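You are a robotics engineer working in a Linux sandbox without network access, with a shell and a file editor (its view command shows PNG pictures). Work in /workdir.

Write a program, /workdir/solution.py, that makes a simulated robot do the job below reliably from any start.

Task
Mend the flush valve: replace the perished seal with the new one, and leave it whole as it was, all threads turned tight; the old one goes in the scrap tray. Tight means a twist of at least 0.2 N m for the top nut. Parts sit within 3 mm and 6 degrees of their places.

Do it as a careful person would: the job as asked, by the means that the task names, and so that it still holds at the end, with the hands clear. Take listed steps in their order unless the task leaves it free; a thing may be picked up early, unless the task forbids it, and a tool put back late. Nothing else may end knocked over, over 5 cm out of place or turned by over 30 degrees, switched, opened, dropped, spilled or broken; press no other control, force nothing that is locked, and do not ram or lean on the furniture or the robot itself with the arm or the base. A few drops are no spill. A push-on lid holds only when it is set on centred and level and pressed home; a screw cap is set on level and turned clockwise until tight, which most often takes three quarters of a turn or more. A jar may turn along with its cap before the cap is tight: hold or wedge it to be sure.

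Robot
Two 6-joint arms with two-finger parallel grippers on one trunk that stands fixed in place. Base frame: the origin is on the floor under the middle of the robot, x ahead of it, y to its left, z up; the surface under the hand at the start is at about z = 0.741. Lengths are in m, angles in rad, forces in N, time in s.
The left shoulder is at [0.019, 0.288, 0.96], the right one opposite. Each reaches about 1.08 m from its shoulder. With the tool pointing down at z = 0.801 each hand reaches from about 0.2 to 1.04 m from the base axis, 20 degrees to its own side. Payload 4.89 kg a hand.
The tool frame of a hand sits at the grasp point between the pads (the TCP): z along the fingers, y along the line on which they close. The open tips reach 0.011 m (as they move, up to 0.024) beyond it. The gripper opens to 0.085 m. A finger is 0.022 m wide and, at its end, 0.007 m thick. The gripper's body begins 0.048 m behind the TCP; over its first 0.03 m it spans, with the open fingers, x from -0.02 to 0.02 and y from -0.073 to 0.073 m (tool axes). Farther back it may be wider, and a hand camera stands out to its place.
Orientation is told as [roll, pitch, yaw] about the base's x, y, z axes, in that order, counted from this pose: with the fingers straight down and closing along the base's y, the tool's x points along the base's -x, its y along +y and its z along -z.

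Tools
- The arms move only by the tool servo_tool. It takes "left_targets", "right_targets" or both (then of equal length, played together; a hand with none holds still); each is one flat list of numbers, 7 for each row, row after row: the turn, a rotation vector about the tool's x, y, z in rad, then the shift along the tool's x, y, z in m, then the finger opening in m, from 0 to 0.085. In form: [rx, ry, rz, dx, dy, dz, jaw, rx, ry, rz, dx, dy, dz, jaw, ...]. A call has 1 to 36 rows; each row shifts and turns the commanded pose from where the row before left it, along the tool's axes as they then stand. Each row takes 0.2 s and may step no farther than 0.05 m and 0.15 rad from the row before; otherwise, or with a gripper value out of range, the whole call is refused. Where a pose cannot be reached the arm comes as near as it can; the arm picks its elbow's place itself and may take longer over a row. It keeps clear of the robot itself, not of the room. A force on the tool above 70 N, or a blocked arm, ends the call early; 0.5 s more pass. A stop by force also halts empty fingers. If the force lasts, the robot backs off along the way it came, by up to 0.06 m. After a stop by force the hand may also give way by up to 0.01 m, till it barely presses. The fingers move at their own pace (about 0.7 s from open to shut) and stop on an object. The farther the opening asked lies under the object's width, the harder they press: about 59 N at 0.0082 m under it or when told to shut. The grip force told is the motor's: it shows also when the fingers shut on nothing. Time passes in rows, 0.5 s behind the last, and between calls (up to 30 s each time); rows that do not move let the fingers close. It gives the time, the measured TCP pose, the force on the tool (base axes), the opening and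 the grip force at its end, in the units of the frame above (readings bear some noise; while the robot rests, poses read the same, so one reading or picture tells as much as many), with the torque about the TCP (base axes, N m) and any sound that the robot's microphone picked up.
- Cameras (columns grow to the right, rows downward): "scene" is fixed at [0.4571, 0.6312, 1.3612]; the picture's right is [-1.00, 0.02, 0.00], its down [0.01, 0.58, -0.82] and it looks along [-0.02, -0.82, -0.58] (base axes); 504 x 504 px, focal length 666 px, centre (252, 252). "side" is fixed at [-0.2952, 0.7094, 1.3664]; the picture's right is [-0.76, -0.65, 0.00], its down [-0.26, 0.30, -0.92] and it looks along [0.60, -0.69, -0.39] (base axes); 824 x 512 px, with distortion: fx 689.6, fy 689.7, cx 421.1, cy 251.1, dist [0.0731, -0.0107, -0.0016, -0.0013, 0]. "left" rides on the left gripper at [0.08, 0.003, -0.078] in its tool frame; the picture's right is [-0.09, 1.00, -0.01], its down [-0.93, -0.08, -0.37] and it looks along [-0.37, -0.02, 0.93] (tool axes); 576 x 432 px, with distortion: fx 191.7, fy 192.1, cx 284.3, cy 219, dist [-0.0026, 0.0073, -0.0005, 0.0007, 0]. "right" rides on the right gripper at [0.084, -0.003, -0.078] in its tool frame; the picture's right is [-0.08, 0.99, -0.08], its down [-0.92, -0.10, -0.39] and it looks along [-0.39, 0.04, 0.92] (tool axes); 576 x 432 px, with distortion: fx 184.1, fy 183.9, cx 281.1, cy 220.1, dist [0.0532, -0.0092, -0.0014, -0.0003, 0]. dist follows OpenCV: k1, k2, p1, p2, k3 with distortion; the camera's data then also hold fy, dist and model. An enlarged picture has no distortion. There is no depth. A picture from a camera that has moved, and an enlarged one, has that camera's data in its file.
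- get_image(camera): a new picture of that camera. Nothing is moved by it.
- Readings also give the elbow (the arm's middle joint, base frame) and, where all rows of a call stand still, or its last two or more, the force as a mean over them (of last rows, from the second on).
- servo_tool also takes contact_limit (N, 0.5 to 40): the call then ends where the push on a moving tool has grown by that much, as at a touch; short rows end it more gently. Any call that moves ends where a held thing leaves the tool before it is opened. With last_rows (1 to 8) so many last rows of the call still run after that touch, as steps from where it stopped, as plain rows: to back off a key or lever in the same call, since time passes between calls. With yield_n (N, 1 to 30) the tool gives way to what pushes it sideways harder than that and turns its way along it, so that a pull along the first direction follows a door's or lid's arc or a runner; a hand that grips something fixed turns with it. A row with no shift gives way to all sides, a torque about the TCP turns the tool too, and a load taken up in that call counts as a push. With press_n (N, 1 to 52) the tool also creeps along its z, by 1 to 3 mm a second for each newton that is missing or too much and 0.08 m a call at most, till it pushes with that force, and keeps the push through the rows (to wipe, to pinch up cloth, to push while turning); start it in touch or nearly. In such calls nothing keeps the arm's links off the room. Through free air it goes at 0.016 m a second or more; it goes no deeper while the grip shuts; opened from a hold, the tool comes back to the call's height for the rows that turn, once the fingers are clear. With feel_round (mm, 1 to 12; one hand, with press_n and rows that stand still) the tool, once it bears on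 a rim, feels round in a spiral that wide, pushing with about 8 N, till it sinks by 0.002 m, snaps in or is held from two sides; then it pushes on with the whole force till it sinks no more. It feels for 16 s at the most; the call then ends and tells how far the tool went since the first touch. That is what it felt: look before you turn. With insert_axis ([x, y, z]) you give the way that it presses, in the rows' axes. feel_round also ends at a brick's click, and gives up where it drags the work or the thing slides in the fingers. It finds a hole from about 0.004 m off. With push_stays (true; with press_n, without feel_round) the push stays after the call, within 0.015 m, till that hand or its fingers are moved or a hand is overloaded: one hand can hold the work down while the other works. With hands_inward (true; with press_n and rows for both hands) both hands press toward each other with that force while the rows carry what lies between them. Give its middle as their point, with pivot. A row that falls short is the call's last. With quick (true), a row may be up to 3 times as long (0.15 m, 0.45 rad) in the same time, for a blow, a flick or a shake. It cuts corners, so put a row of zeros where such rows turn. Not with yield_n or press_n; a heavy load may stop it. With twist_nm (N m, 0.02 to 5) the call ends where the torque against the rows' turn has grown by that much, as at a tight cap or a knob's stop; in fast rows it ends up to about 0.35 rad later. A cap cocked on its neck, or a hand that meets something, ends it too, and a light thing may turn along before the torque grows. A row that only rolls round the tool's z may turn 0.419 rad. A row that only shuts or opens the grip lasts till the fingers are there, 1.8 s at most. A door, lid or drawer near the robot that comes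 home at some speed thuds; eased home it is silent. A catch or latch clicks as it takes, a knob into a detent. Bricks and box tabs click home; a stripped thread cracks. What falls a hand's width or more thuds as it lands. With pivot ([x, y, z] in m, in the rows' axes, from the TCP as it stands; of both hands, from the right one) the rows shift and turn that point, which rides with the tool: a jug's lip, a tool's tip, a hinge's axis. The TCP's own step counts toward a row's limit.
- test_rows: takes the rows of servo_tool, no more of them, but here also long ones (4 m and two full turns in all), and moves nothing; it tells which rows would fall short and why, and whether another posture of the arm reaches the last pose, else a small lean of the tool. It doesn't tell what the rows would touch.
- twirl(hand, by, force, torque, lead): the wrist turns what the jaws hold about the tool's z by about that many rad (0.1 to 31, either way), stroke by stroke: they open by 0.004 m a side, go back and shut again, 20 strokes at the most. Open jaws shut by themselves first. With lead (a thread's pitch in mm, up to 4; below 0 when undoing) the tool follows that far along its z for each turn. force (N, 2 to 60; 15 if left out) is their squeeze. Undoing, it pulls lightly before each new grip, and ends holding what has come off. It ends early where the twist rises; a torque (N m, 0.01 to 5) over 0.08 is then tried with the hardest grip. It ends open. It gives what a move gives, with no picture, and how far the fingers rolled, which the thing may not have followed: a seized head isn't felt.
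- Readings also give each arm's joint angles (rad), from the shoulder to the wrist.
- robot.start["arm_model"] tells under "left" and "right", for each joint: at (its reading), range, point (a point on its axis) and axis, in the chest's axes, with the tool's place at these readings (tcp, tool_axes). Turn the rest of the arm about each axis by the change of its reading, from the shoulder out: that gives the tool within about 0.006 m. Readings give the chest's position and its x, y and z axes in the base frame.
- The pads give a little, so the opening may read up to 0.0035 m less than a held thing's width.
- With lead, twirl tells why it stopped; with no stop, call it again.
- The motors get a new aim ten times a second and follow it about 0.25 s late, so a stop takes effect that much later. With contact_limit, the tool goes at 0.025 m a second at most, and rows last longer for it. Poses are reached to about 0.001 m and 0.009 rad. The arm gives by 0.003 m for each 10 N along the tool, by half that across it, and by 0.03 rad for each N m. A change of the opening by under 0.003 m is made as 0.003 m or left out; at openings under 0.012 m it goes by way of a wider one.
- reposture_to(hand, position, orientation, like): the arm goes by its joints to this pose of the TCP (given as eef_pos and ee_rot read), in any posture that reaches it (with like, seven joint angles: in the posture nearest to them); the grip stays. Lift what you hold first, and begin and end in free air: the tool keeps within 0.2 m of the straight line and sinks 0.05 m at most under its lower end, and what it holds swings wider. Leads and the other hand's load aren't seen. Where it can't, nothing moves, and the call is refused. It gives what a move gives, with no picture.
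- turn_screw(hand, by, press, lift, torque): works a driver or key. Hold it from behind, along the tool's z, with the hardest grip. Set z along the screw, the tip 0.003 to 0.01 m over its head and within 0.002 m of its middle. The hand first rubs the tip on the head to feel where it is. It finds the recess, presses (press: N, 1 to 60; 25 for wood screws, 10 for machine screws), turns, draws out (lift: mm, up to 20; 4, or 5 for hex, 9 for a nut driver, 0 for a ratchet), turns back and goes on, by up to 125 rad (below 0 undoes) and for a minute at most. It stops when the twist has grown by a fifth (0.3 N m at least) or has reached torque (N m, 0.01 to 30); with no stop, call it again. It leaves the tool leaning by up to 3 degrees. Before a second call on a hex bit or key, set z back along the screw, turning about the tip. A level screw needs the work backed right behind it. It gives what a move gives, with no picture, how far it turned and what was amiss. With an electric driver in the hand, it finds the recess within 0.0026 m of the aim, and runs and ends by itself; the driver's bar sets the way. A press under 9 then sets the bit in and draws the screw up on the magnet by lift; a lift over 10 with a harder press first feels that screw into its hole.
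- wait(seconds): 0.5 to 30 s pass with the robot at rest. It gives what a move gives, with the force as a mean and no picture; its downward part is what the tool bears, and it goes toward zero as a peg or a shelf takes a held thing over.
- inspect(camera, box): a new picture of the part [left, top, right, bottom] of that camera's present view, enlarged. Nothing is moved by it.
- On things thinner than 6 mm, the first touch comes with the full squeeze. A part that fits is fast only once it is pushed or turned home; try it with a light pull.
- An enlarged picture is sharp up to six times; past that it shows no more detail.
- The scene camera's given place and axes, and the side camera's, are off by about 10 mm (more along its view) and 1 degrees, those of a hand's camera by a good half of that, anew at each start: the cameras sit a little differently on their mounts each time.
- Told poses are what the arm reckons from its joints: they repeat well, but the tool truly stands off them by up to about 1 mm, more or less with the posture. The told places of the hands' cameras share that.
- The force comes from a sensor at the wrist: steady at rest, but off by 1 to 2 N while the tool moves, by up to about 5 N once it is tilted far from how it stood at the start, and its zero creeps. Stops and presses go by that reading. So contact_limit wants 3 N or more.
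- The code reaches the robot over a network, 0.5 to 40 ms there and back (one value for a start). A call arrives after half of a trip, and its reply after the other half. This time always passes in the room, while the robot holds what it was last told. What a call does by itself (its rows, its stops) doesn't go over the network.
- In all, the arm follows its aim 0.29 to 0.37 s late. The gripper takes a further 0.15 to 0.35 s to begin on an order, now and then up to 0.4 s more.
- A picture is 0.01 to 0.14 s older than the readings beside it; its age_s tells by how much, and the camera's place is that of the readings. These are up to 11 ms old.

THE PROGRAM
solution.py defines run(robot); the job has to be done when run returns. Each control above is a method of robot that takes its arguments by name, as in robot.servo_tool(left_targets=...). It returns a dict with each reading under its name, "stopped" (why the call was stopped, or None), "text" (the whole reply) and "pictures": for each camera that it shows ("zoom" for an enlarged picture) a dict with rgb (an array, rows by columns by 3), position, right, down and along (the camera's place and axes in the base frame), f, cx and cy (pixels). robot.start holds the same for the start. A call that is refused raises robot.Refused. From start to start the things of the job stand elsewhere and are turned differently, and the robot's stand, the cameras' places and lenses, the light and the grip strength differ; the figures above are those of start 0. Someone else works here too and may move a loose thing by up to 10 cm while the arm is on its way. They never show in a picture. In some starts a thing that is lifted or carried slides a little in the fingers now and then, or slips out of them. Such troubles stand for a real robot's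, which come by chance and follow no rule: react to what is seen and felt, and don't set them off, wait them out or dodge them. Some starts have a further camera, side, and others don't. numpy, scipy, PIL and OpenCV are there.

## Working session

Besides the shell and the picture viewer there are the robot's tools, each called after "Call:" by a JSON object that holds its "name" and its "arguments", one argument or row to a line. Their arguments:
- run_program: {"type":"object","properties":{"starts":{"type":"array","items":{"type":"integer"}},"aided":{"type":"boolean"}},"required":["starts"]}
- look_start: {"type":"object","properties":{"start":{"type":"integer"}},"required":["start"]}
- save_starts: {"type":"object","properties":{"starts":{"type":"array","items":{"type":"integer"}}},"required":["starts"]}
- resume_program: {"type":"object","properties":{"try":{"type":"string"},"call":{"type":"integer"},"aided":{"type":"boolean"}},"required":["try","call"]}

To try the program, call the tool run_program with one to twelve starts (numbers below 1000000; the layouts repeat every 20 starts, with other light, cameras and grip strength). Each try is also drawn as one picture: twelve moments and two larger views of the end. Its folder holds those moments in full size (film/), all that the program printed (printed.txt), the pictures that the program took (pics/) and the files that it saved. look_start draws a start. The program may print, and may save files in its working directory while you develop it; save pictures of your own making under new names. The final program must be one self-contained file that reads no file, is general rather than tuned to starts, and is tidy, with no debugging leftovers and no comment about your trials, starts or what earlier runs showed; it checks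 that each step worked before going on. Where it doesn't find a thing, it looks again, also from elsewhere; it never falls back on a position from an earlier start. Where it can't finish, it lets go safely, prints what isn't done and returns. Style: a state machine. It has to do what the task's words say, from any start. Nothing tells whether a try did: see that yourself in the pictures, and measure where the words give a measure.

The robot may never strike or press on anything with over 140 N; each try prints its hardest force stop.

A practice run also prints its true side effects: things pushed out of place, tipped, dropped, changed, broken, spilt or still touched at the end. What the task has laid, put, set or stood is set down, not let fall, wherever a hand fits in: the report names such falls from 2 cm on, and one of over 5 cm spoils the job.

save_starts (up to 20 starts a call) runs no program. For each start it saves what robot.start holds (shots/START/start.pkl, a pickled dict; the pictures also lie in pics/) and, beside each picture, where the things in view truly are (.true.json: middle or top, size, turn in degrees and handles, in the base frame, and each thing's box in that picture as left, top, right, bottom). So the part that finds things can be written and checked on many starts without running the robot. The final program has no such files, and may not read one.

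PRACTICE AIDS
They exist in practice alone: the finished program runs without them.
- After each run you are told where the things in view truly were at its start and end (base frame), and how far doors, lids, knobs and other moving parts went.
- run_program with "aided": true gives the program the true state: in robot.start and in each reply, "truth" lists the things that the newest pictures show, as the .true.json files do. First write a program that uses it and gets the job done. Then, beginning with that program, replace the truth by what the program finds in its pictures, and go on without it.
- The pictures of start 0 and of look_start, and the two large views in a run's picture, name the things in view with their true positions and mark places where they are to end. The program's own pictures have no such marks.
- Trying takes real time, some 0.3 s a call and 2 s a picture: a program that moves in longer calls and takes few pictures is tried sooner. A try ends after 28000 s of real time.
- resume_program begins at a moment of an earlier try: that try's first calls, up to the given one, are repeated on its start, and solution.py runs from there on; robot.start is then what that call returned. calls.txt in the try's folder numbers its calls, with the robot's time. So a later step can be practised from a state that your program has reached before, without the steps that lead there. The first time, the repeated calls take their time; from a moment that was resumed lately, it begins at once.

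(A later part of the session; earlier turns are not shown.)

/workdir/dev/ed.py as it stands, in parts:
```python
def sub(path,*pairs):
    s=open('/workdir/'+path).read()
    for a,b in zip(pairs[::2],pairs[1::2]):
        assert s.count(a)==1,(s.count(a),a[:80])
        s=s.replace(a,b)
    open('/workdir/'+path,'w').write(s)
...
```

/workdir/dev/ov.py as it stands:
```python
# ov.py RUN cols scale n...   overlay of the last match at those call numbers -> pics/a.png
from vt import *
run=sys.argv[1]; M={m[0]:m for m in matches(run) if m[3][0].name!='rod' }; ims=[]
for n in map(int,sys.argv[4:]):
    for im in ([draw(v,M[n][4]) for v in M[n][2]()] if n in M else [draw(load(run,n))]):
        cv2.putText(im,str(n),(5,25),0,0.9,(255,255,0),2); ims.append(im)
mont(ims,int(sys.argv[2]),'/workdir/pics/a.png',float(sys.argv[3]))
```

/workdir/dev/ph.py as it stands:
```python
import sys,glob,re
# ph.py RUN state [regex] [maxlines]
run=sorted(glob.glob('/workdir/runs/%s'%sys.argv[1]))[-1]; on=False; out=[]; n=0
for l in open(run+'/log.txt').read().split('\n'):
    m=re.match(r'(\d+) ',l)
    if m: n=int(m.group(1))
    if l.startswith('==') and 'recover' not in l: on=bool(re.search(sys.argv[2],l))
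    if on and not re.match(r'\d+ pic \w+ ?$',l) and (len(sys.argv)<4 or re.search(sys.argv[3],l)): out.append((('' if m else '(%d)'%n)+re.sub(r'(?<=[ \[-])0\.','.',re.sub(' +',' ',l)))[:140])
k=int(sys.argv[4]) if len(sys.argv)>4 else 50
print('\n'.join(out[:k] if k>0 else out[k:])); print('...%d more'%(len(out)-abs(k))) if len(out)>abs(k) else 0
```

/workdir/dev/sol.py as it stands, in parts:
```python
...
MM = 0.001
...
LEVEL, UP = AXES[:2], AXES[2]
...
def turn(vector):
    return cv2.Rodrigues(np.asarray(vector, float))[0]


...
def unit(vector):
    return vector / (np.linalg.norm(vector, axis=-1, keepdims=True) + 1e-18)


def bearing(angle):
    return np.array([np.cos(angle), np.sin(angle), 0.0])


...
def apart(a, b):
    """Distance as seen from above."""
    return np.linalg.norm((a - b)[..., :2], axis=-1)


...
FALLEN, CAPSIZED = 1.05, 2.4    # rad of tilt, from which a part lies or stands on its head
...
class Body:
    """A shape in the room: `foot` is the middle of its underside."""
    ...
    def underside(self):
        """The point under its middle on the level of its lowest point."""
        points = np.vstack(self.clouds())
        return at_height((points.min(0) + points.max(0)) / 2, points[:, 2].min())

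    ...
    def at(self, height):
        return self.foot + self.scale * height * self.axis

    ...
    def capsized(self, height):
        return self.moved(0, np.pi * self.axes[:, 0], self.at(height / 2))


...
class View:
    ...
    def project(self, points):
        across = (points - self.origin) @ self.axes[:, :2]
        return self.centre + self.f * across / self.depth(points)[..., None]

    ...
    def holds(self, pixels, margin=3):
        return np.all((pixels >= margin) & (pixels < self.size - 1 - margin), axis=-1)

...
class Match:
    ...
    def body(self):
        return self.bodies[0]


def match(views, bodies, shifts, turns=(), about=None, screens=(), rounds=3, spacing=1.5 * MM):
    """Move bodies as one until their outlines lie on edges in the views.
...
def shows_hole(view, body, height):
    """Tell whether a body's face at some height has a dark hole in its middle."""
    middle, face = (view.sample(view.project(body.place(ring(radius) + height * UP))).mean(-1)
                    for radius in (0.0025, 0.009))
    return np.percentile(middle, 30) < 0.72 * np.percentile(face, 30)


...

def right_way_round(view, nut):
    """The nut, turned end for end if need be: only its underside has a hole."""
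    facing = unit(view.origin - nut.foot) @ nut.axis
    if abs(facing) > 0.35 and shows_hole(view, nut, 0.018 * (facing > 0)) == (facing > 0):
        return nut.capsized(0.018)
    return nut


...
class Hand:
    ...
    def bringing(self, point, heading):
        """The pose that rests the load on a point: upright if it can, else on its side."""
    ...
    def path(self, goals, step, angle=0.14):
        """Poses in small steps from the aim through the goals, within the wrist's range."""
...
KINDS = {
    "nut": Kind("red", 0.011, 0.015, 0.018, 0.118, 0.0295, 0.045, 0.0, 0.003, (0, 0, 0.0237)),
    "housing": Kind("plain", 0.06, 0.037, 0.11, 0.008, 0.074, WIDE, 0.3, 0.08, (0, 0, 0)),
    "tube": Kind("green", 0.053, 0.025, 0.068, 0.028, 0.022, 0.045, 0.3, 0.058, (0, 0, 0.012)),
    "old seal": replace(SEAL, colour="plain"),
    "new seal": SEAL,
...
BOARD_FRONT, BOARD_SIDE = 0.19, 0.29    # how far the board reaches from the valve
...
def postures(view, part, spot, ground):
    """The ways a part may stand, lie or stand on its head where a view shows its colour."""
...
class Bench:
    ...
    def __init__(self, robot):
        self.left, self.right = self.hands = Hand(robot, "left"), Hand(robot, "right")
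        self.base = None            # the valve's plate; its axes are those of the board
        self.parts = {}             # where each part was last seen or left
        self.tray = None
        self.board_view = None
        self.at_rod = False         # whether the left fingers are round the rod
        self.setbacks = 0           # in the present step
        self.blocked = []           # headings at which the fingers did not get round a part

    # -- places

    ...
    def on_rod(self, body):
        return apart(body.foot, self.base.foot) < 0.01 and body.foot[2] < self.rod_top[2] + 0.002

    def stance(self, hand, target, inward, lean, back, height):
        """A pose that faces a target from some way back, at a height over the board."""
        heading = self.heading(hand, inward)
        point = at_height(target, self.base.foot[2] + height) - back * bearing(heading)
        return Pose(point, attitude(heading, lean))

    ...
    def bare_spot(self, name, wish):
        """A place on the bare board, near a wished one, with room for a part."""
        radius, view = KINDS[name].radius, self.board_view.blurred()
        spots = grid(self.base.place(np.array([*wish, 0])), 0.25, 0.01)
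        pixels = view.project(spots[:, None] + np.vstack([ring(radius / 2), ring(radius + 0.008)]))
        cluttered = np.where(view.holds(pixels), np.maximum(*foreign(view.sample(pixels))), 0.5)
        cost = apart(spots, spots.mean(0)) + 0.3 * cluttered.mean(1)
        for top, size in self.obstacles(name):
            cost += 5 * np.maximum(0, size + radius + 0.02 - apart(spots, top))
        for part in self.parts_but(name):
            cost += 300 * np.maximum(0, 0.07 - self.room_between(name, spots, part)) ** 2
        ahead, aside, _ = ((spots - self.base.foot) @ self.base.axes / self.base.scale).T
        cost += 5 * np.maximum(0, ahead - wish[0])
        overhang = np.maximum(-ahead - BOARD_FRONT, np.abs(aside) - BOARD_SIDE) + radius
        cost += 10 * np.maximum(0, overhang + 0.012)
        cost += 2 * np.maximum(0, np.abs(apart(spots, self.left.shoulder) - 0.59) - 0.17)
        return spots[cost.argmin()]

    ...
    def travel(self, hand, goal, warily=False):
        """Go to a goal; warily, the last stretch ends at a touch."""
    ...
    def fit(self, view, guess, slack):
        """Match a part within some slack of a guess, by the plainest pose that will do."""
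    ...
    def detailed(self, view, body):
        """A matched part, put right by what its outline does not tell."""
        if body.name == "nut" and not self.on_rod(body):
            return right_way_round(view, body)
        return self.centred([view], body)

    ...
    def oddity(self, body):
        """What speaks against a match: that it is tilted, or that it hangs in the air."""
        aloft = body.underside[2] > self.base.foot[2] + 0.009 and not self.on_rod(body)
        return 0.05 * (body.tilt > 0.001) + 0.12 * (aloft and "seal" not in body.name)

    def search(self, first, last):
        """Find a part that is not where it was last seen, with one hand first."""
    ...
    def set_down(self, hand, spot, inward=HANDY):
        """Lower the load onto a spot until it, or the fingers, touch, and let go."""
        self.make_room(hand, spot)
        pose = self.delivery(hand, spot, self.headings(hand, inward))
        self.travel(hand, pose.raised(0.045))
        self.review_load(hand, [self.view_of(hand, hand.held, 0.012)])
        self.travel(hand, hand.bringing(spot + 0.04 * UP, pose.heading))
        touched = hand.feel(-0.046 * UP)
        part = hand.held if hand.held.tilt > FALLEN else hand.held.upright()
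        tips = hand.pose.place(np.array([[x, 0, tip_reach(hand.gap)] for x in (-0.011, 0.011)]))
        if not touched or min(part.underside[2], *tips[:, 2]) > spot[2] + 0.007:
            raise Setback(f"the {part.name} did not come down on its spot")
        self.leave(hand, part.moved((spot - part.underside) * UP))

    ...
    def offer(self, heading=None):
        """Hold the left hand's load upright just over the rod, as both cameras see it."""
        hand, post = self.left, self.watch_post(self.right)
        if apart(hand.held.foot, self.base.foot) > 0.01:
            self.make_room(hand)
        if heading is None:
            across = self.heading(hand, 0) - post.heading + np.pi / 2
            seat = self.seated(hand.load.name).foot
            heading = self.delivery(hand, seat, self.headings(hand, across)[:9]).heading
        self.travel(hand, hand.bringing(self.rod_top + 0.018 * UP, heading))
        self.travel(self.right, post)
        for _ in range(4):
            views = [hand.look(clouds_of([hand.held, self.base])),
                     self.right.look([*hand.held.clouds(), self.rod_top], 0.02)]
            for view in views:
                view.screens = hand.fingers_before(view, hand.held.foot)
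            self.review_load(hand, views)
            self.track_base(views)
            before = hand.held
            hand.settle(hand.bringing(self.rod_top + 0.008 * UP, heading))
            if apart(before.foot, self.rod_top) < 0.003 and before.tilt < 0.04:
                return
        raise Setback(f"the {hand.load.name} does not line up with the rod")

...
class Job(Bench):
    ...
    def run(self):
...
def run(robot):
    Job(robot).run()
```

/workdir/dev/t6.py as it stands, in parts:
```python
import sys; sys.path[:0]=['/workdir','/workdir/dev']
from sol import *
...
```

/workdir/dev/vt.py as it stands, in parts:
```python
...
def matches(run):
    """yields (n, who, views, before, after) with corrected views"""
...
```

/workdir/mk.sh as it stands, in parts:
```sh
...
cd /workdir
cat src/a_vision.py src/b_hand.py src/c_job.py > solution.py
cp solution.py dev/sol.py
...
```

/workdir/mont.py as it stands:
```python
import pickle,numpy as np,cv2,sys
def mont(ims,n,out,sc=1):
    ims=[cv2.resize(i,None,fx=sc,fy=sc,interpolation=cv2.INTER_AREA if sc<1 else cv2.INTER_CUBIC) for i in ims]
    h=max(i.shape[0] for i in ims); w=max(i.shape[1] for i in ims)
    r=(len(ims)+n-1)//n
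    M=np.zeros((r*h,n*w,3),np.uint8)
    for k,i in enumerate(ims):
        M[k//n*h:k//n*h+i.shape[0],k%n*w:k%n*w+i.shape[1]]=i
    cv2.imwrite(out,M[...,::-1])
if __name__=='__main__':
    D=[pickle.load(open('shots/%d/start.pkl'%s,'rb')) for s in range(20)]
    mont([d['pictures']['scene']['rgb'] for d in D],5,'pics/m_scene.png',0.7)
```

```bash
cd /workdir; python dev/ph.py 028_start1218 start_nut '^(?!.*test)' 90
```

```text
(279)== start_nut t392 real 662
281 r make_room/stand_by t394 [582.9 -194.6 1028.0] F[.2 -.4 .5] M0.00 g63.4 
283 l approach/travel t397 [398.9 2.0 835.8] F[.5 -.5 .6] M0.00 g44.8 
(284) match fit nut sup .94 d[-.4 .3 .2] tilt .0 
(284) match fit nut sup .94 d[.0 -.0 .0] tilt .0 
285 l approach/feel t400 [398.7 2.0 786.7] F[.6 -.4 .7] M0.02 g44.8 
(286) match fit nut sup .97 d[-.1 -.4 .9] tilt .0 
(286) match fit nut sup 1.00 d[.1 -.2 .0] tilt .0 
287 l approach/settle t402 [400.4 1.3 785.8] F[.0 .0 .5] M0.00 g44.8 
288 l approach/settle t403 [399.6 1.0 786.0] F[.8 .1 .6] M0.02 g44.8 
289 l shut/set_jaw t404 [399.5 .9 786.1] F[.6 .0 .7] M0.02 g27.5 
290 l lift_off/lift t408 [399.1 1.2 923.7] F[.5 -.3 -.0] M-.02 g27.5 
292 r make_room/stand_by t410 [421.5 -175.4 1028.3] F[1.1 -.9 .6] M0.07 g63.4 
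294 l offer/travel t413 [500.6 131.9 924.9] F[.6 -.2 .4] M0.01 g27.5 
295 r offer/travel t415 [412.5 10.9 950.1] F[1.7 -.6 1.2] M0.18 g63.4 
(297) match review_load nut sup .97 d[-.5 .1 .3] tilt .4 
(297) match track_base plate sup .83 d[-.8 .2 .0] tilt .0 
(297) match track_base rod end sup 1.00 d[1.1 -.2 .0] tilt .0 
298 l offer/settle t416 [501.6 130.9 914.1] F[.5 .1 .4] M-.02 g27.5 
299 l offer/settle t418 [503.2 131.4 914.1] F[.7 -.2 .6] M-.01 g27.5 
301 r make_room/stand_by t420 [422.1 -174.6 1028.5] F[.4 -.5 -.1] M0.02 g63.4 
302 l start_nut/roll t422 [502.4 131.8 914.0] F[1.0 .0 .3] M0.01 g27.5 
303 l start_nut/feel t423 [501.9 131.7 904.8] F[-.5 .4 .9] M0.01 g27.5 TOUCH 
304 l start_nut/lift t425 [502.4 131.5 905.2] F[-1.5 1.1 3.8] M0.01 g27.5 
305 l turn_nut/roll t431 [501.7 131.3 903.3] F[-.5 .2 .3] M0.00 g27.5 
306 l nut_lifts_off/lift t432 [502.7 130.7 906.7] F[.4 -.0 .2] M-.02 g27.5 
307 l nut_lifts_off/lift t433 [502.5 130.6 909.7] F[.5 -.1 -.2] M-.02 g27.5 
308 l nut_lifts_off/lift t435 [502.5 130.7 912.7] F[.6 -.3 .0] M-.02 g27.5 
(309) match nut_lifts_off housing sup .82 d[-.9 .3 -.6] tilt .0 
(309)!! SETBACK Setback('the nut did not take the thread')
(309)== recover t435 real 733
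310 r attempt/recover t436 [421.9 -174.5 1028.7] F[.2 -.8 .3] M0.03 g63.4 
311 l attempt/recover t438 [502.5 130.7 912.7] F[.6 -.3 -.1] M-.02 g27.5 
312 r let_go/set_jaw t439 [421.9 -174.5 1028.7] F[.2 -.8 .3] M0.03 g63.4 
(312)== start_nut t439 real 738
313 l lift_off/lift t440 [501.7 131.0 924.5] F[.5 -.0 -.0] M0.00 g27.5 
315 l offer/travel t445 [502.0 130.9 925.3] F[.6 -.4 .4] M-.01 g27.2 
316 r offer/travel t447 [412.8 10.2 949.4] F[1.9 -.1 .4] M0.17 g63.4 
(318) match review_load nut sup 1.00 d[.2 .0 1.2] tilt .2 
(318) match track_base plate sup .84 d[-.9 .1 .0] tilt .0 
(318) match track_base rod end sup 1.00 d[.8 -.3 .0] tilt .0 
319 l offer/settle t448 [502.4 131.9 913.5] F[.7 -.4 .4] M0.01 g27.2 
320 l offer/settle t450 [502.3 130.9 912.3] F[.6 -.3 .1] M0.00 g27.2 
322 r make_room/stand_by t452 [421.6 -174.4 1029.6] F[.5 -.1 .5] M0.01 g63.4 
323 l start_nut/roll t454 [502.5 131.0 912.1] F[.8 -.3 .3] M0.00 g27.2 
324 l start_nut/feel t455 [502.4 130.9 903.9] F[.4 .1 1.7] M0.03 g27.2 TOUCH 
325 l start_nut/lift t457 [502.3 130.9 903.9] F[.2 -.1 3.4] M0.02 g27.2 
326 l turn_nut/roll t463 [501.5 131.0 903.1] F[-.9 .4 2.6] M0.02 g27.2 
327 l nut_lifts_off/lift t464 [502.0 130.8 905.7] F[.4 -.2 .0] M0.00 g27.2 
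328 l nut_lifts_off/lift t465 [502.2 130.7 908.9] F[.6 -.3 -.2] M-.01 g27.2 
329 l nut_lifts_off/lift t467 [502.0 130.7 911.6] F[.2 -.2 -.4] M0.00 g27.2 
(330) match nut_lifts_off housing sup .83 d[-.3 1.2 -.3] tilt .0 
(330)!! SETBACK Setback('the nut did not take the thread')
(330)== recover t467 real 799
331 r attempt/recover t468 [421.8 -174.2 1030.0] F[1.0 -.5 .3] M0.03 g63.4 
332 l attempt/recover t470 [502.0 130.7 911.5] F[.2 -.2 -.4] M0.00 g27.2 
333 r let_go/set_jaw t471 [421.8 -174.2 1030.0] F[1.0 -.5 .3] M0.02 g63.4 
(333)== start_nut t471 real 803
334 l lift_off/lift t472 [502.2 130.7 922.7] F[.4 .1 -.1] M0.01 g27.2 
336 l offer/travel t477 [501.9 130.7 924.2] F[.5 -.2 .5] M0.00 g27.2 
337 r offer/travel t479 [413.2 10.0 948.5] F[1.9 -.2 .9] M0.20 g63.4 
(339) match review_load nut sup .97 d[.4 -.3 2.4] tilt .6 
(339) match track_base plate sup .85 d[-.9 1.0 .0] tilt .0 
(339) match track_base rod end sup 1.00 d[.9 -.3 .0] tilt .0 
340 l offer/settle t480 [502.8 132.0 910.2] F[.4 -.1 .6] M0.02 g27.2 
341 l offer/settle t482 [502.0 132.4 910.3] F[.7 -.4 .0] M0.01 g27.2 
343 r make_room/stand_by t484 [421.2 -173.7 1028.8] F[1.3 -.3 .9] M0.04 g63.4 
344 l start_nut/roll t486 [501.8 131.6 910.3] F[.4 -.2 .5] M0.03 g27.2 
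345 l start_nut/feel t488 [501.6 132.1 900.4] F[.2 .5 1.0] M0.00 g27.2 TOUCH 
346 l start_nut/lift t489 [502.1 131.9 900.6] F[-1.2 1.1 3.5] M0.00 g27.2 
347 l turn_nut/roll t495 [502.5 132.2 898.7] F[2.8 -1.4 -.9] M0.01 g27.2 
348 l nut_lifts_off/lift t496 [502.6 132.0 901.2] F[2.5 -1.6 -3.1] M-.02 g27.2 
349 l start_nut/nut_lifts_off t497 [502.8 131.6 898.8] F[1.5 -.9 -.8] M-.03 g27.2 
350 l let_go/set_jaw t499 [502.0 132.0 898.7] F[1.1 -.3 -.4] M0.01 g38.7 
351 l leave/lift t501 [502.3 132.0 949.0] F[.4 .0 -.0] M0.01 g38.7 
```

```bash
cd /workdir; python dev/ph.py 028_start2609 'align|tighten' '^(?!.*test)' 70; cat runs/028_start2609/printed.txt | head; cat dev/t59.py
```

```text
(349)== align_housing t504 real 862
351 l align_housing/travel t509 [522.9 -122.2 932.6] F[.1 -.5 -.1] M0.01 g40.8 
352 r watch/travel t512 [423.9 -234.0 949.0] F[-.5 -.6 2.3] M-.03 g66.0 
(353) match see_pillars housing sup .82 d[.9 -.8 .0] tilt .3 
(353) pillars 32.9 None
(353)== tighten_nut t512 real 868
355 r make_room/stand_by t513 [373.3 -399.2 1029.4] F[-.7 -.5 .6] M-.06 g66.0 
357 l approach/travel t515 [523.2 -122.5 958.7] F[-.2 -.3 -.2] M-.01 g44.7 
(358) match fit nut sup .97 d[.1 -.7 -.3] tilt .0 
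359 l approach/settle t516 [523.2 -122.5 957.7] F[-.1 -.3 -.9] M0.00 g44.7 
360 l approach/settle t518 [522.0 -122.6 957.9] F[.0 .1 -.6] M0.01 g44.7 
361 l approach/feel t520 [522.0 -122.8 909.1] F[.3 -.3 -.3] M0.02 g44.7 
(362) match fit nut sup .97 d[-.0 .1 .0] tilt .0 
363 l approach/settle t522 [523.1 -122.4 908.0] F[-.1 -.3 .3] M0.01 g44.7 
364 l approach/settle t523 [521.8 -122.0 907.2] F[.1 -.2 .2] M0.02 g44.7 
365 l let_go/set_jaw t524 [521.8 -122.0 907.1] F[-.1 -.5 .1] M0.01 g40.0 
366 l regrip_nut/roll t526 [521.7 -121.9 907.7] F[-.2 -.7 .0] M0.02 g40.0 
367 l regrip_nut/settle t527 [522.7 -121.8 907.8] F[.0 -.3 -.3] M0.00 g40.0 
368 l shut/set_jaw t529 [522.5 -121.8 907.9] F[-.5 -.4 .0] M0.02 g28.9 
369 l turn_nut/roll t536 [522.8 -121.9 907.5] F[-.2 .0 .2] M0.02 g28.9 
370 l let_go/set_jaw t538 [523.0 -122.0 908.0] F[-.1 -.3 -.8] M0.00 g39.5 
371 l regrip_nut/roll t541 [522.9 -122.2 907.8] F[-.1 -.2 -.4] M0.00 g39.5 
372 l regrip_nut/settle t542 [522.3 -121.2 906.9] F[-.1 -.5 -.2] M0.00 g39.5 
373 l shut/set_jaw t544 [522.2 -121.3 906.9] F[-.5 -.3 -.3] M0.00 g29.6 
374 l turn_nut/roll t550 [522.2 -121.4 907.2] F[-1.1 -.4 -.5] M0.00 g29.6 
375 l let_go/set_jaw t553 [522.1 -121.5 907.2] F[-.4 -.2 -.9] M0.00 g40.3 
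376 l regrip_nut/roll t556 [522.1 -121.6 907.2] F[.0 -.2 -.1] M0.00 g40.3 
377 l regrip_nut/settle t557 [522.0 -121.5 906.3] F[-.2 -.4 -.2] M-.01 g40.3 
378 l shut/set_jaw t559 [522.0 -121.5 906.3] F[.1 -.4 .1] M0.01 g29.6 
379 l turn_nut/roll t565 [522.0 -121.4 905.8] F[-.4 -.4 -.4] M0.02 g29.6 
380 l let_go/set_jaw t568 [522.1 -121.5 906.2] F[-.3 -.4 -.8] M0.00 g40.0 
381 l regrip_nut/roll t571 [522.2 -121.6 906.2] F[.0 -.6 .1] M0.01 g40.0 
382 l regrip_nut/settle t572 [522.3 -121.6 904.9] F[-.2 -.8 .1] M0.01 g40.0 
383 l shut/set_jaw t573 [522.2 -121.8 905.0] F[-.2 -1.0 .3] M-.01 g29.1 
384 l turn_nut/roll t579 [522.3 -121.7 904.5] F[-.2 -.5 .2] M0.01 g29.1 
385 l let_go/set_jaw t580 [522.4 -121.8 905.1] F[.0 -.5 -.9] M0.00 g39.5 
386 l regrip_nut/roll t584 [522.3 -121.8 905.1] F[-.3 -.2 -.1] M0.01 g39.5 
387 l regrip_nut/settle t585 [521.9 -121.7 903.9] F[-.5 -.2 .0] M0.00 g39.5 
388 l shut/set_jaw t586 [521.9 -121.8 903.9] F[-.2 -.2 .1] M-.01 g29.6 
389 l turn_nut/roll t592 [522.0 -121.2 903.5] F[-.7 -.5 .1] M0.02 g29.6 
390 l let_go/set_jaw t594 [522.2 -121.4 904.0] F[-.2 -.2 -.7] M0.00 g40.3 
391 l regrip_nut/roll t597 [522.2 -121.4 904.0] F[-.3 -.9 .1] M0.00 g40.3 
392 l regrip_nut/settle t598 [522.3 -122.2 903.0] F[-.4 -.1 .3] M0.01 g40.3 
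393 l regrip_nut/settle t599 [522.6 -121.2 903.0] F[-.2 -.4 .0] M0.00 g40.3 
394 l shut/set_jaw t601 [522.3 -121.4 903.2] F[-1.1 -.8 .5] M0.01 g29.1 
395 l turn_nut/roll t608 [523.0 -121.5 902.6] F[-.3 -.7 -.2] M0.02 g29.1 
396 l let_go/set_jaw t610 [522.9 -121.1 903.6] F[-.2 -.2 -.5] M0.01 g40.0 
397 l regrip_nut/roll t613 [522.9 -121.0 903.5] F[-.3 -.2 -.2] M0.01 g40.0 
398 l regrip_nut/settle t614 [521.8 -121.5 902.0] F[-.1 -.4 -.3] M0.01 g40.0 
399 l regrip_nut/settle t615 [521.8 -121.6 902.1] F[.1 -.5 -.2] M0.01 g40.0 
400 l shut/set_jaw t617 [521.8 -121.6 902.2] F[-.2 -.4 .1] M0.01 g29.1 
401 l turn_nut/roll t622 [521.9 -122.0 901.5] F[.0 -.1 .1] M0.01 g29.1 
402 l let_go/set_jaw t624 [521.9 -122.0 902.3] F[-.3 -.3 -1.0] M-.01 g40.0 
403 l regrip_nut/roll t627 [522.0 -122.1 901.8] F[-.1 -.3 -.5] M0.02 g40.0 
404 l regrip_nut/settle t628 [523.0 -121.7 901.8] F[-.3 .0 -.1] M0.01 g40.0 
405 l regrip_nut/settle t629 [522.5 -121.3 900.5] F[.1 -.2 -.1] M0.00 g40.0 
406 l shut/set_jaw t631 [522.2 -121.5 900.5] F[-.8 -.6 .2] M0.00 g29.6 
407 l turn_nut/roll t637 [522.0 -121.3 900.8] F[-.9 1.4 -.4] M0.04 g29.6 
408 l let_go/set_jaw t640 [521.8 -121.1 900.9] F[-.3 .0 -.6] M0.01 g40.3 
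409 l regrip_nut/roll t643 [521.9 -121.1 901.1] F[-.5 .1 .0] M0.01 g40.3 
410 l regrip_nut/settle t644 [522.4 -122.3 900.3] F[-.2 -.1 -.4] M0.00 g40.3 
411 l regrip_nut/settle t645 [522.3 -121.8 900.4] F[-.2 -.4 .3] M0.00 g40.3 
412 l shut/set_jaw t646 [522.1 -121.8 900.4] F[-.8 -.4 -.1] M0.00 g29.1 
413 l turn_nut/roll t648 [521.8 -121.2 900.3] F[-.9 -.5 -.6] M-.22 g29.1 TWIST 
414 l turn_nut/roll t649 [521.7 -121.2 900.2] F[-1.3 -.3 -.3] M0.13 g29.1 
415 l turn_nut/roll t650 [521.7 -121.2 900.2] F[-.9 -.6 .2] M0.30 g29.1 
416 l turn_nut/roll t651 [521.6 -121.1 900.2] F[-.7 -.7 .3] M0.34 g29.1 
417 l turn_nut/roll t652 [521.6 -121.1 900.2] F[-.6 -.9 .1] M0.42 g29.1 
418 l let_go/set_jaw t654 [521.6 -121.1 900.2] F[-.4 -.5 .1] M0.02 g40.8 
419 l leave/lift t655 [521.6 -121.0 950.2] F[-.3 -.3 -.2] M-.01 g40.8 
The valve is mended and the old seal is in the scrap tray.
from vt import *
class B(Bench):
    def __init__(s): pass
ims=[]
for run,name,lo in (('027_start71','housing',0),('026_start61','tube',0),('027_start61','housing',0),('027_start67','housing',0)):
    bn=B(); done=set(); k=0
    m=re.search(r'calib \[(.*?)\] scale (\S+) yaw (\S+) \[(.*?)\]',open('/workdir/runs/%s/log.txt'%run).read())
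    bn.base=Body('plate',np.array(m.group(1).split(),float)/1000,turn(np.radians(float(m.group(3)))*UP),float(m.group(2)))
    inj=[int(x) for x in re.findall(r'^(\d+) l _release/set_jaw',open('/workdir/runs/%s/log.txt'%run).read(),re.M)][-1]
    for n,who,views,a,b in matches(run):
        if a[0].name=='plate': bn.base=b[0]
        if a[0].name==name and who=='fit' and a[0].tilt<0.001 and n>inj and n not in done and len(done)<14:
            done.add(n); v=views()[0]
            ms=[bn.fit(v,g,0.02) for g in postures(v,a[0],a[0].at(KINDS[name].patch),bn.base.foot[2])]
            ms.sort(key=lambda m:bn.oddity(m.body)-m.support); m=ms[0]
            print(run,n,*['%.2f-%.2f t%d s%d |'%(m.support,bn.oddity(m.body),np.degrees(m.body.tilt),1000*m.body.slide) for m in ms[:3]])
            if m.support>0.6 and k<2: k+=1; ims.append(cv2.resize(draw(v,m.bodies),(380,380)))
ims+=[ims[0]*0]*8
cv2.imwrite('/workdir/pics/a.png',np.vstack([np.hstack(ims[i:i+4]) for i in (0,4)])[...,::-1])
```

```bash
cd /workdir; cat dev/ed.py; cat > /tmp/e1.py <<'EOF'
import sys; sys.path.insert(0,'/workdir/dev')
from ed import *
sub('src/a_vision.py','''def right_way_round(view, nut):
    """The nut, turned end for end if need be: only its underside has a hole."""
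    facing = unit(view.origin - nut.foot) @ nut.axis
    if abs(facing) > 0.35 and shows_hole(view, nut, 0.018 * (facing > 0)) == (facing > 0):
        return nut.capsized(0.018)
    return nut
''','''def right_way_round(view, body, length, hole):
    """The body, turned end for end if need be: only its face at one height has a small hole."""
    def facing(way):
        return unit(view.origin - way.at(hole)) @ unit(way.at(hole) - way.at(length / 2))

    away, towards = sorted([body, body.capsized(length)], key=facing)
    if facing(towards) < 0.35 or not view.holds(view.project(towards.at(hole))):
        return body
    return towards if shows_hole(view, towards, hole) else away
''')
sub('src/c_job.py','''            return right_way_round(view, body)
''','''            return right_way_round(view, body, 0.018, 0.0)
        if body.name == "housing" and body.tilt > FALLEN:
            return right_way_round(view, body, 0.0975, 0.11)
''','''        """What speaks against a match: that it is tilted, or that it hangs in the air."""
        aloft = body.underside[2] > self.base.foot[2] + 0.009 and not self.on_rod(body)
        return 0.05 * (body.tilt > 0.001) + 0.12 * (aloft and "seal" not in body.name)
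''','''        """What speaks against a match: it is tilted, hangs in the air or sinks into the board."""
        height = body.underside[2] - self.base.foot[2]
        aloft = height > 0.009 and not self.on_rod(body) and "seal" not in body.name
        sunk = height < -0.007 and self.overhang(body.underside) < 0
        return 0.05 * (body.tilt > 0.001) + 0.12 * aloft + 0.25 * sunk
''','''        ahead, aside, _ = ((spots - self.base.foot) @ self.base.axes / self.base.scale).T
        cost += 5 * np.maximum(0, ahead - wish[0])
        overhang = np.maximum(-ahead - BOARD_FRONT, np.abs(aside) - BOARD_SIDE) + radius
        cost += 10 * np.maximum(0, overhang + 0.012)
''','''        for snag in self.snags:
            cost += 5 * np.maximum(0, radius + 0.02 - apart(spots, snag))
        cost += 5 * np.maximum(0, (spots - spots.mean(0)) @ self.base.axes[:, 0])
        cost += 10 * np.maximum(0, self.overhang(spots) + radius + 0.012)
''','''    def stance(self, hand,''','''    def overhang(self, points):
        """How far points lie beyond the board's front or sides."""
        ahead, aside, _ = ((points - self.base.foot) @ self.base.axes / self.base.scale).T
        return np.maximum(-ahead - BOARD_FRONT, np.abs(aside) - BOARD_SIDE)

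    def stance(self, hand,''','''        self.blocked = []           # headings at which the fingers did not get round a part
''','''        self.blocked = []           # headings at which the fingers did not get round a part
        self.snags = []             # spots over which a load met something on its way down
''','''        """Lower the load onto a spot until it, or the fingers, touch, and let go."""
''','''        """Lower the load onto a spot until it, or the fingers, touch, and let go.

        A touch that comes too early is only accepted after other tries have failed.
        """
''','''        if not touched or min(part.underside[2], *tips[:, 2]) > spot[2] + 0.007:
            raise''','''        early = min(part.underside[2], *tips[:, 2]) > spot[2] + 0.007
        if not touched or early and self.setbacks < 2:
            self.snags.append(spot)
            raise''','''        self.travel(self.right, post)
        for _ in range(4):''','''        self.travel(self.right, post)
        nudge = MM * bearing(self.setbacks) * (self.setbacks in (2, 4, 6))
        for _ in range(4):''','''hand.bringing(self.rod_top + 0.008 * UP, heading))''','''hand.bringing(self.rod_top + 0.008 * UP + nudge, heading))''')
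EOF
python /tmp/e1.py; ./mk.sh; cat mk.sh; cat dev/sol.py 2>/dev/null | head -5; grep -c "lookouts" runs/02[1-8]*/log.txt | awk -F: '$2>4' | wc -l
```

```text
def sub(path,*pairs):
    s=open('/workdir/'+path).read()
    for a,b in zip(pairs[::2],pairs[1::2]):
        assert s.count(a)==1,(s.count(a),a[:80])
        s=s.replace(a,b)
    open('/workdir/'+path,'w').write(s)
def method(path,name,new):
    """replace def name(...) (method or function) by new text"""
    import re
    s=open('/workdir/'+path).read()
    m=list(re.finditer(r'^( *)def %s\('%name,s,re.M)); assert len(m)==1,(name,len(m)); m=m[0]
    ind=len(m.group(1)); rest=s[m.end():]
    e=re.search(r'\n+(?= {0,%d}[^ \n])'%ind,rest)
    end=m.end()+(e.start() if e else len(rest.rstrip('\n')))
    if not new.strip(): s=s[:m.start()].rstrip('\n')+s[end:]
    else: s=s[:m.start()]+new.strip('\n')+s[end:]
    open('/workdir/'+path,'w').write(s)
#!/bin/sh
# mk.sh [final]
cd /workdir
cat src/a_vision.py src/b_hand.py src/c_job.py > solution.py
cp solution.py dev/sol.py
[ "$1" = final ] || cat dev/wrap.py >> solution.py
python -c "import ast;ast.parse(open('solution.py').read())" && python -m pyflakes dev/sol.py 2>/dev/null; python -c "import solution"; awk 'length>100{print FILENAME": "FNR" too long"}' dev/sol.py
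"""Mend a flush valve: strip it, swap its seal, build it up again and tighten the nut.

The left hand handles the nut, the housing, the lift tube (which carries the float) and the
new seal. The right hand pulls the perished seal and otherwise serves as a second eye.
Lengths are in m. Sizes of parts are nominal and are multiplied by a measured scale.
24
```

```bash
cd /workdir/dev; nproc; cat > t60.py <<'EOF'
from vt import *
from multiprocessing import Pool
class B(Bench):
    def __init__(s): pass
def one(run):
    out=[]
    log=open('/workdir/runs/%s/log.txt'%run).read()
    m=re.search(r'calib \[(.*?)\] scale (\S+) yaw (\S+) \[(.*?)\]',log)
    if not m: return out
    bn=B(); done=set()
    bn.base=Body('plate',np.array(m.group(1).split(),float)/1000,turn(np.radians(float(m.group(3)))*UP),float(m.group(2)))
    # pictures taken in a search
    srch=set(); last=''
    for l in log.split('\n'):
        k=re.match(r'(\d+) (\S+) (\S+)',l)
        if k and k.group(2) in 'lr': last=k.group(3)
        if k and k.group(2)=='pic' and last.startswith('lookouts'): srch.add(int(k.group(1)))
    try: ms_=list(matches(run))
    except Exception as e: return out
    for n,who,views,a,b in ms_:
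        name=a[0].name
        if name in ('housing','tube','nut') and who=='fit' and a[0].tilt<0.001 and n in srch and n not in done:
            done.add(n); v=views()[0]
            ms=[bn.fit(v,g,0.02) for g in postures(v,a[0],a[0].at(KINDS[name].patch),bn.base.foot[2])]
            st=ms[0]
            ms.sort(key=lambda m:bn.oddity(m.body)-m.support); m=ms[0]
            if m.support-bn.oddity(m.body)>0.62:
                other=[x for x in ms if abs(x.body.tilt-m.body.tilt)>0.5][:1]
                out.append('%s %d %s '%(run[1:3]+'/'+run[9:],n,name)+' '.join('%.2f-%.2f t%d|'%(x.support,bn.oddity(x.body),np.degrees(x.body.tilt)) for x in [m]+other)+' ->t%d'%np.degrees(bn.detailed(v,m.body).tilt))
    return out
if __name__=='__main__':
    runs=[r.split('/')[-2] for r in sorted(glob.glob('/workdir/runs/02[0-9]*/matches.pkl'))]
    with Pool(4) as p:
        for o in p.imap(one,runs):
            for l in o[:4]: print(l)
EOF
OMP_NUM_THREADS=1 timeout 550 python t60.py 2>&1 | head -90
```

```text
2
21/41 325 nut 0.98-0.00 t0| 0.74-0.05 t71| ->t0
21/43 322 nut 0.93-0.00 t0| 0.74-0.05 t110| ->t0
21/44 266 housing 0.84-0.00 t0| 0.28-0.05 t139| ->t0
21/50 279 housing 0.91-0.00 t0| 0.95-0.30 t180| ->t0
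28/1630 134 nut 0.65-0.00 t0| 0.38-0.05 t89| ->t0
28/1630 141 nut 0.78-0.00 t0| 0.73-0.05 t70| ->t0
28/2408 350 housing 0.86-0.00 t0| 1.00-0.30 t179| ->t0
```

```bash
cd /workdir; python dev/ph.py 028_start1630 'park_nut' '^(?!.*test)(?!.*sup [.][0-5])' 60; ls runs/*/matches.pkl | wc -l; cd dev; python ov.py 028_start1630 3 0.8 131 134 141
```

```text
(106)== park_nut t144 real 232
107 l lift_off/lift t145 [748.6 -6.4 912.3] F[-.2 .3 .4] M-.01 g28.1 
108 l park/roll t147 [748.4 -6.6 912.6] F[-.3 .4 1.0] M0.00 g28.1 
110 l set_down/travel t151 [624.4 -88.5 818.1] F[.1 .3 .9] M0.02 g28.1 
(111) match review_load nut sup .91 d[1.7 -.3 .1] tilt .8 
112 l set_down/travel t153 [622.9 -88.2 813.1] F[-.1 .4 .8] M0.01 g28.1 
113 l set_down/feel t155 [623.3 -88.2 773.7] F[-.2 .5 1.4] M0.00 g28.1 TOUCH 
114 l let_go/set_jaw t157 [623.3 -88.2 773.7] F[-.3 .6 1.0] M0.00 g40.5 
115 l leave/lift t158 [622.5 -87.8 824.0] F[-.2 .5 .2] M0.00 g40.5 
(116) match fit nut sup .62 d[.5 -.6 -1.2] tilt .0 
(116) match fit nut sup .65 d[.7 -.5 -1.2] tilt 2.0 
(116) match fit nut sup .59 d[-.1 .1 .0] tilt .0 
118 l lookouts/travel t160 [613.1 -85.1 976.8] F[.2 .7 .9] M0.00 g40.5 
(120) match fit nut sup .59 d[2.5 -2.9 -2.4] tilt 14.9 
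125 l lookouts/travel t164 [589.4 -38.0 1026.4] F[.1 .6 .1] M0.02 g40.5 
132 l lookouts/travel t168 [588.9 -106.9 1026.7] F[-.2 1.0 .5] M-.02 g40.5 
(134) match fit nut sup .67 d[-.2 -.6 -3.0] tilt .0 
(134) match fit nut sup .62 d[.1 -.9 -2.0] tilt 4.0 
(134) match fit nut sup .65 d[-.1 -.1 .0] tilt .0 
139 l lookouts/travel t172 [475.7 -62.4 1096.7] F[.2 1.0 .4] M-.01 g40.5 
(141) match fit nut sup .79 d[4.1 -1.9 -2.3] tilt .0 
(141) match fit nut sup .78 d[-.0 .0 .0] tilt .0 
(141) match fit nut sup .64 d[-2.8 -3.9 6.0] tilt 107.3 
(141) match fit nut sup .72 d[3.7 -5.6 -.6] tilt 109.8 
(141) match fit nut sup .70 d[-.0 .1 .0] tilt 109.8 
(141) match fit nut sup .70 d[7.9 -1.2 -3.4] tilt 110.6 
(141) match fit nut sup .66 d[-.2 -.2 .0] tilt 110.6 
(141) match fit nut sup .56 d[1.9 2.5 -1.8] tilt 67.6 
(141) match fit nut sup .76 d[1.9 3.3 -5.4] tilt 71.0 
(141) match fit nut sup .73 d[-.1 .1 .0] tilt 71.0 
(141) match fit nut sup .71 d[1.2 -3.2 -8.7] tilt 69.7 
(141) match fit nut sup .63 d[-.2 .1 .0] tilt 69.7 
106Traceback (most recent call last):
  File "/workdir/dev/ov.py", line 5, in <module>
    for im in ([draw(v,M[n][4]) for v in M[n][2]()] if n in M else [draw(load(run,n))]):
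                                                                         ~~~~^^^^^^^
  File "/workdir/dev/vt.py", line 12, in load
    f=picmap(run)[int(n)] if '_' in run else glob.glob('/workdir/runs/%s*/pics/%03d_*.png'%(run,int(n)))[0]; d=json.load(open(f[:-3]+'json')); d['rgb']=cv2.imread(f)[...,::-1]; return View(d)
      ~~~~~~~~~~~^^^^^^^^
KeyError: 131
```

View /workdir/pics/a.png

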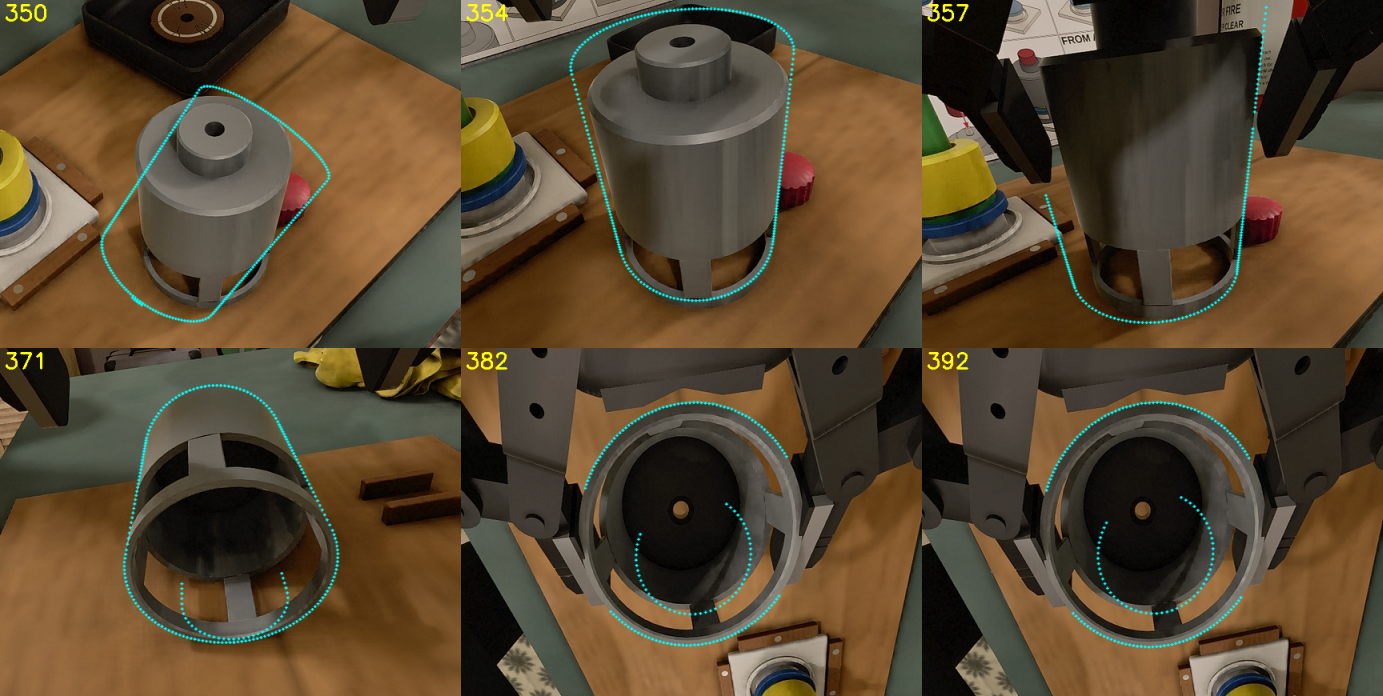

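```bash
cd /workdir/dev; python ov.py 028_start1630 2 1.0 116 120 134 141; cd ..; python dev/ph.py 028_start1630 'start_nut' '^(?!.*test)(?!.*sup [.][0-4])' 24
```

```text
(334)== start_nut t440 real 736
336 r make_room/stand_by t442 [814.5 -315.8 1018.3] F[.8 .4 -.6] M0.00 g63.9 
338 l approach/travel t445 [623.7 -88.2 821.3] F[-.5 .5 .8] M0.01 g44.9 
(339) match fit nut sup .70 d[1.2 -.2 -1.1] tilt .0 
(339) match fit nut sup .73 d[1.3 -.2 -.9] tilt 3.2 
(339) match fit nut sup .65 d[-.1 .1 .0] tilt .0 
340 l approach/settle t446 [623.5 -88.2 822.6] F[-.8 .7 .6] M0.01 g44.9 
341 l approach/feel t449 [622.8 -88.3 773.9] F[-.3 .6 .5] M0.02 g44.9 
(342) match fit nut sup .80 d[.1 -.3 -.3] tilt .0 
(342) match fit nut sup .80 d[-.0 .0 .0] tilt .0 
343 l approach/settle t450 [623.8 -88.2 772.5] F[-1.0 .5 1.2] M0.00 g44.9 
344 l approach/settle t451 [623.5 -88.4 773.0] F[-.9 .0 .6] M0.01 g44.9 
345 l shut/set_jaw t453 [623.5 -88.3 773.0] F[-.7 -.2 .8] M0.02 g28.1 
346 l lift_off/lift t456 [623.6 -88.6 911.3] F[-.8 .5 .1] M0.00 g28.1 
348 l offer/travel t459 [750.9 -7.3 911.2] F[-.5 .4 .6] M0.00 g28.1 
349 r offer/travel t462 [724.2 -154.5 937.9] F[.6 .0 -.7] M0.03 g63.9 
(351) match review_load nut sup .93 d[.5 -.1 -.8] tilt .5 
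(351) match track_base plate sup .97 d[-1.8 .8 .0] tilt .0 
(351) match track_base rod end sup .95 d[.7 -.0 .0] tilt .0 
352 l offer/settle t463 [749.9 -7.2 901.9] F[-.4 .4 1.3] M0.01 g28.1 
353 l offer/settle t464 [748.9 -6.0 902.2] F[-.2 .0 1.3] M0.00 g28.1 
355 r make_room/stand_by t466 [814.2 -315.1 1018.8] F[.2 .4 -.5] M-.01 g63.9 
356 l start_nut/roll t468 [749.8 -6.0 902.2] F[-.5 .8 .5] M0.01 g28.1 
357 l start_nut/feel t469 [750.2 -6.6 891.3] F[-.3 .6 1.6] M0.01 g28.1 TOUCH 
...6 more
```

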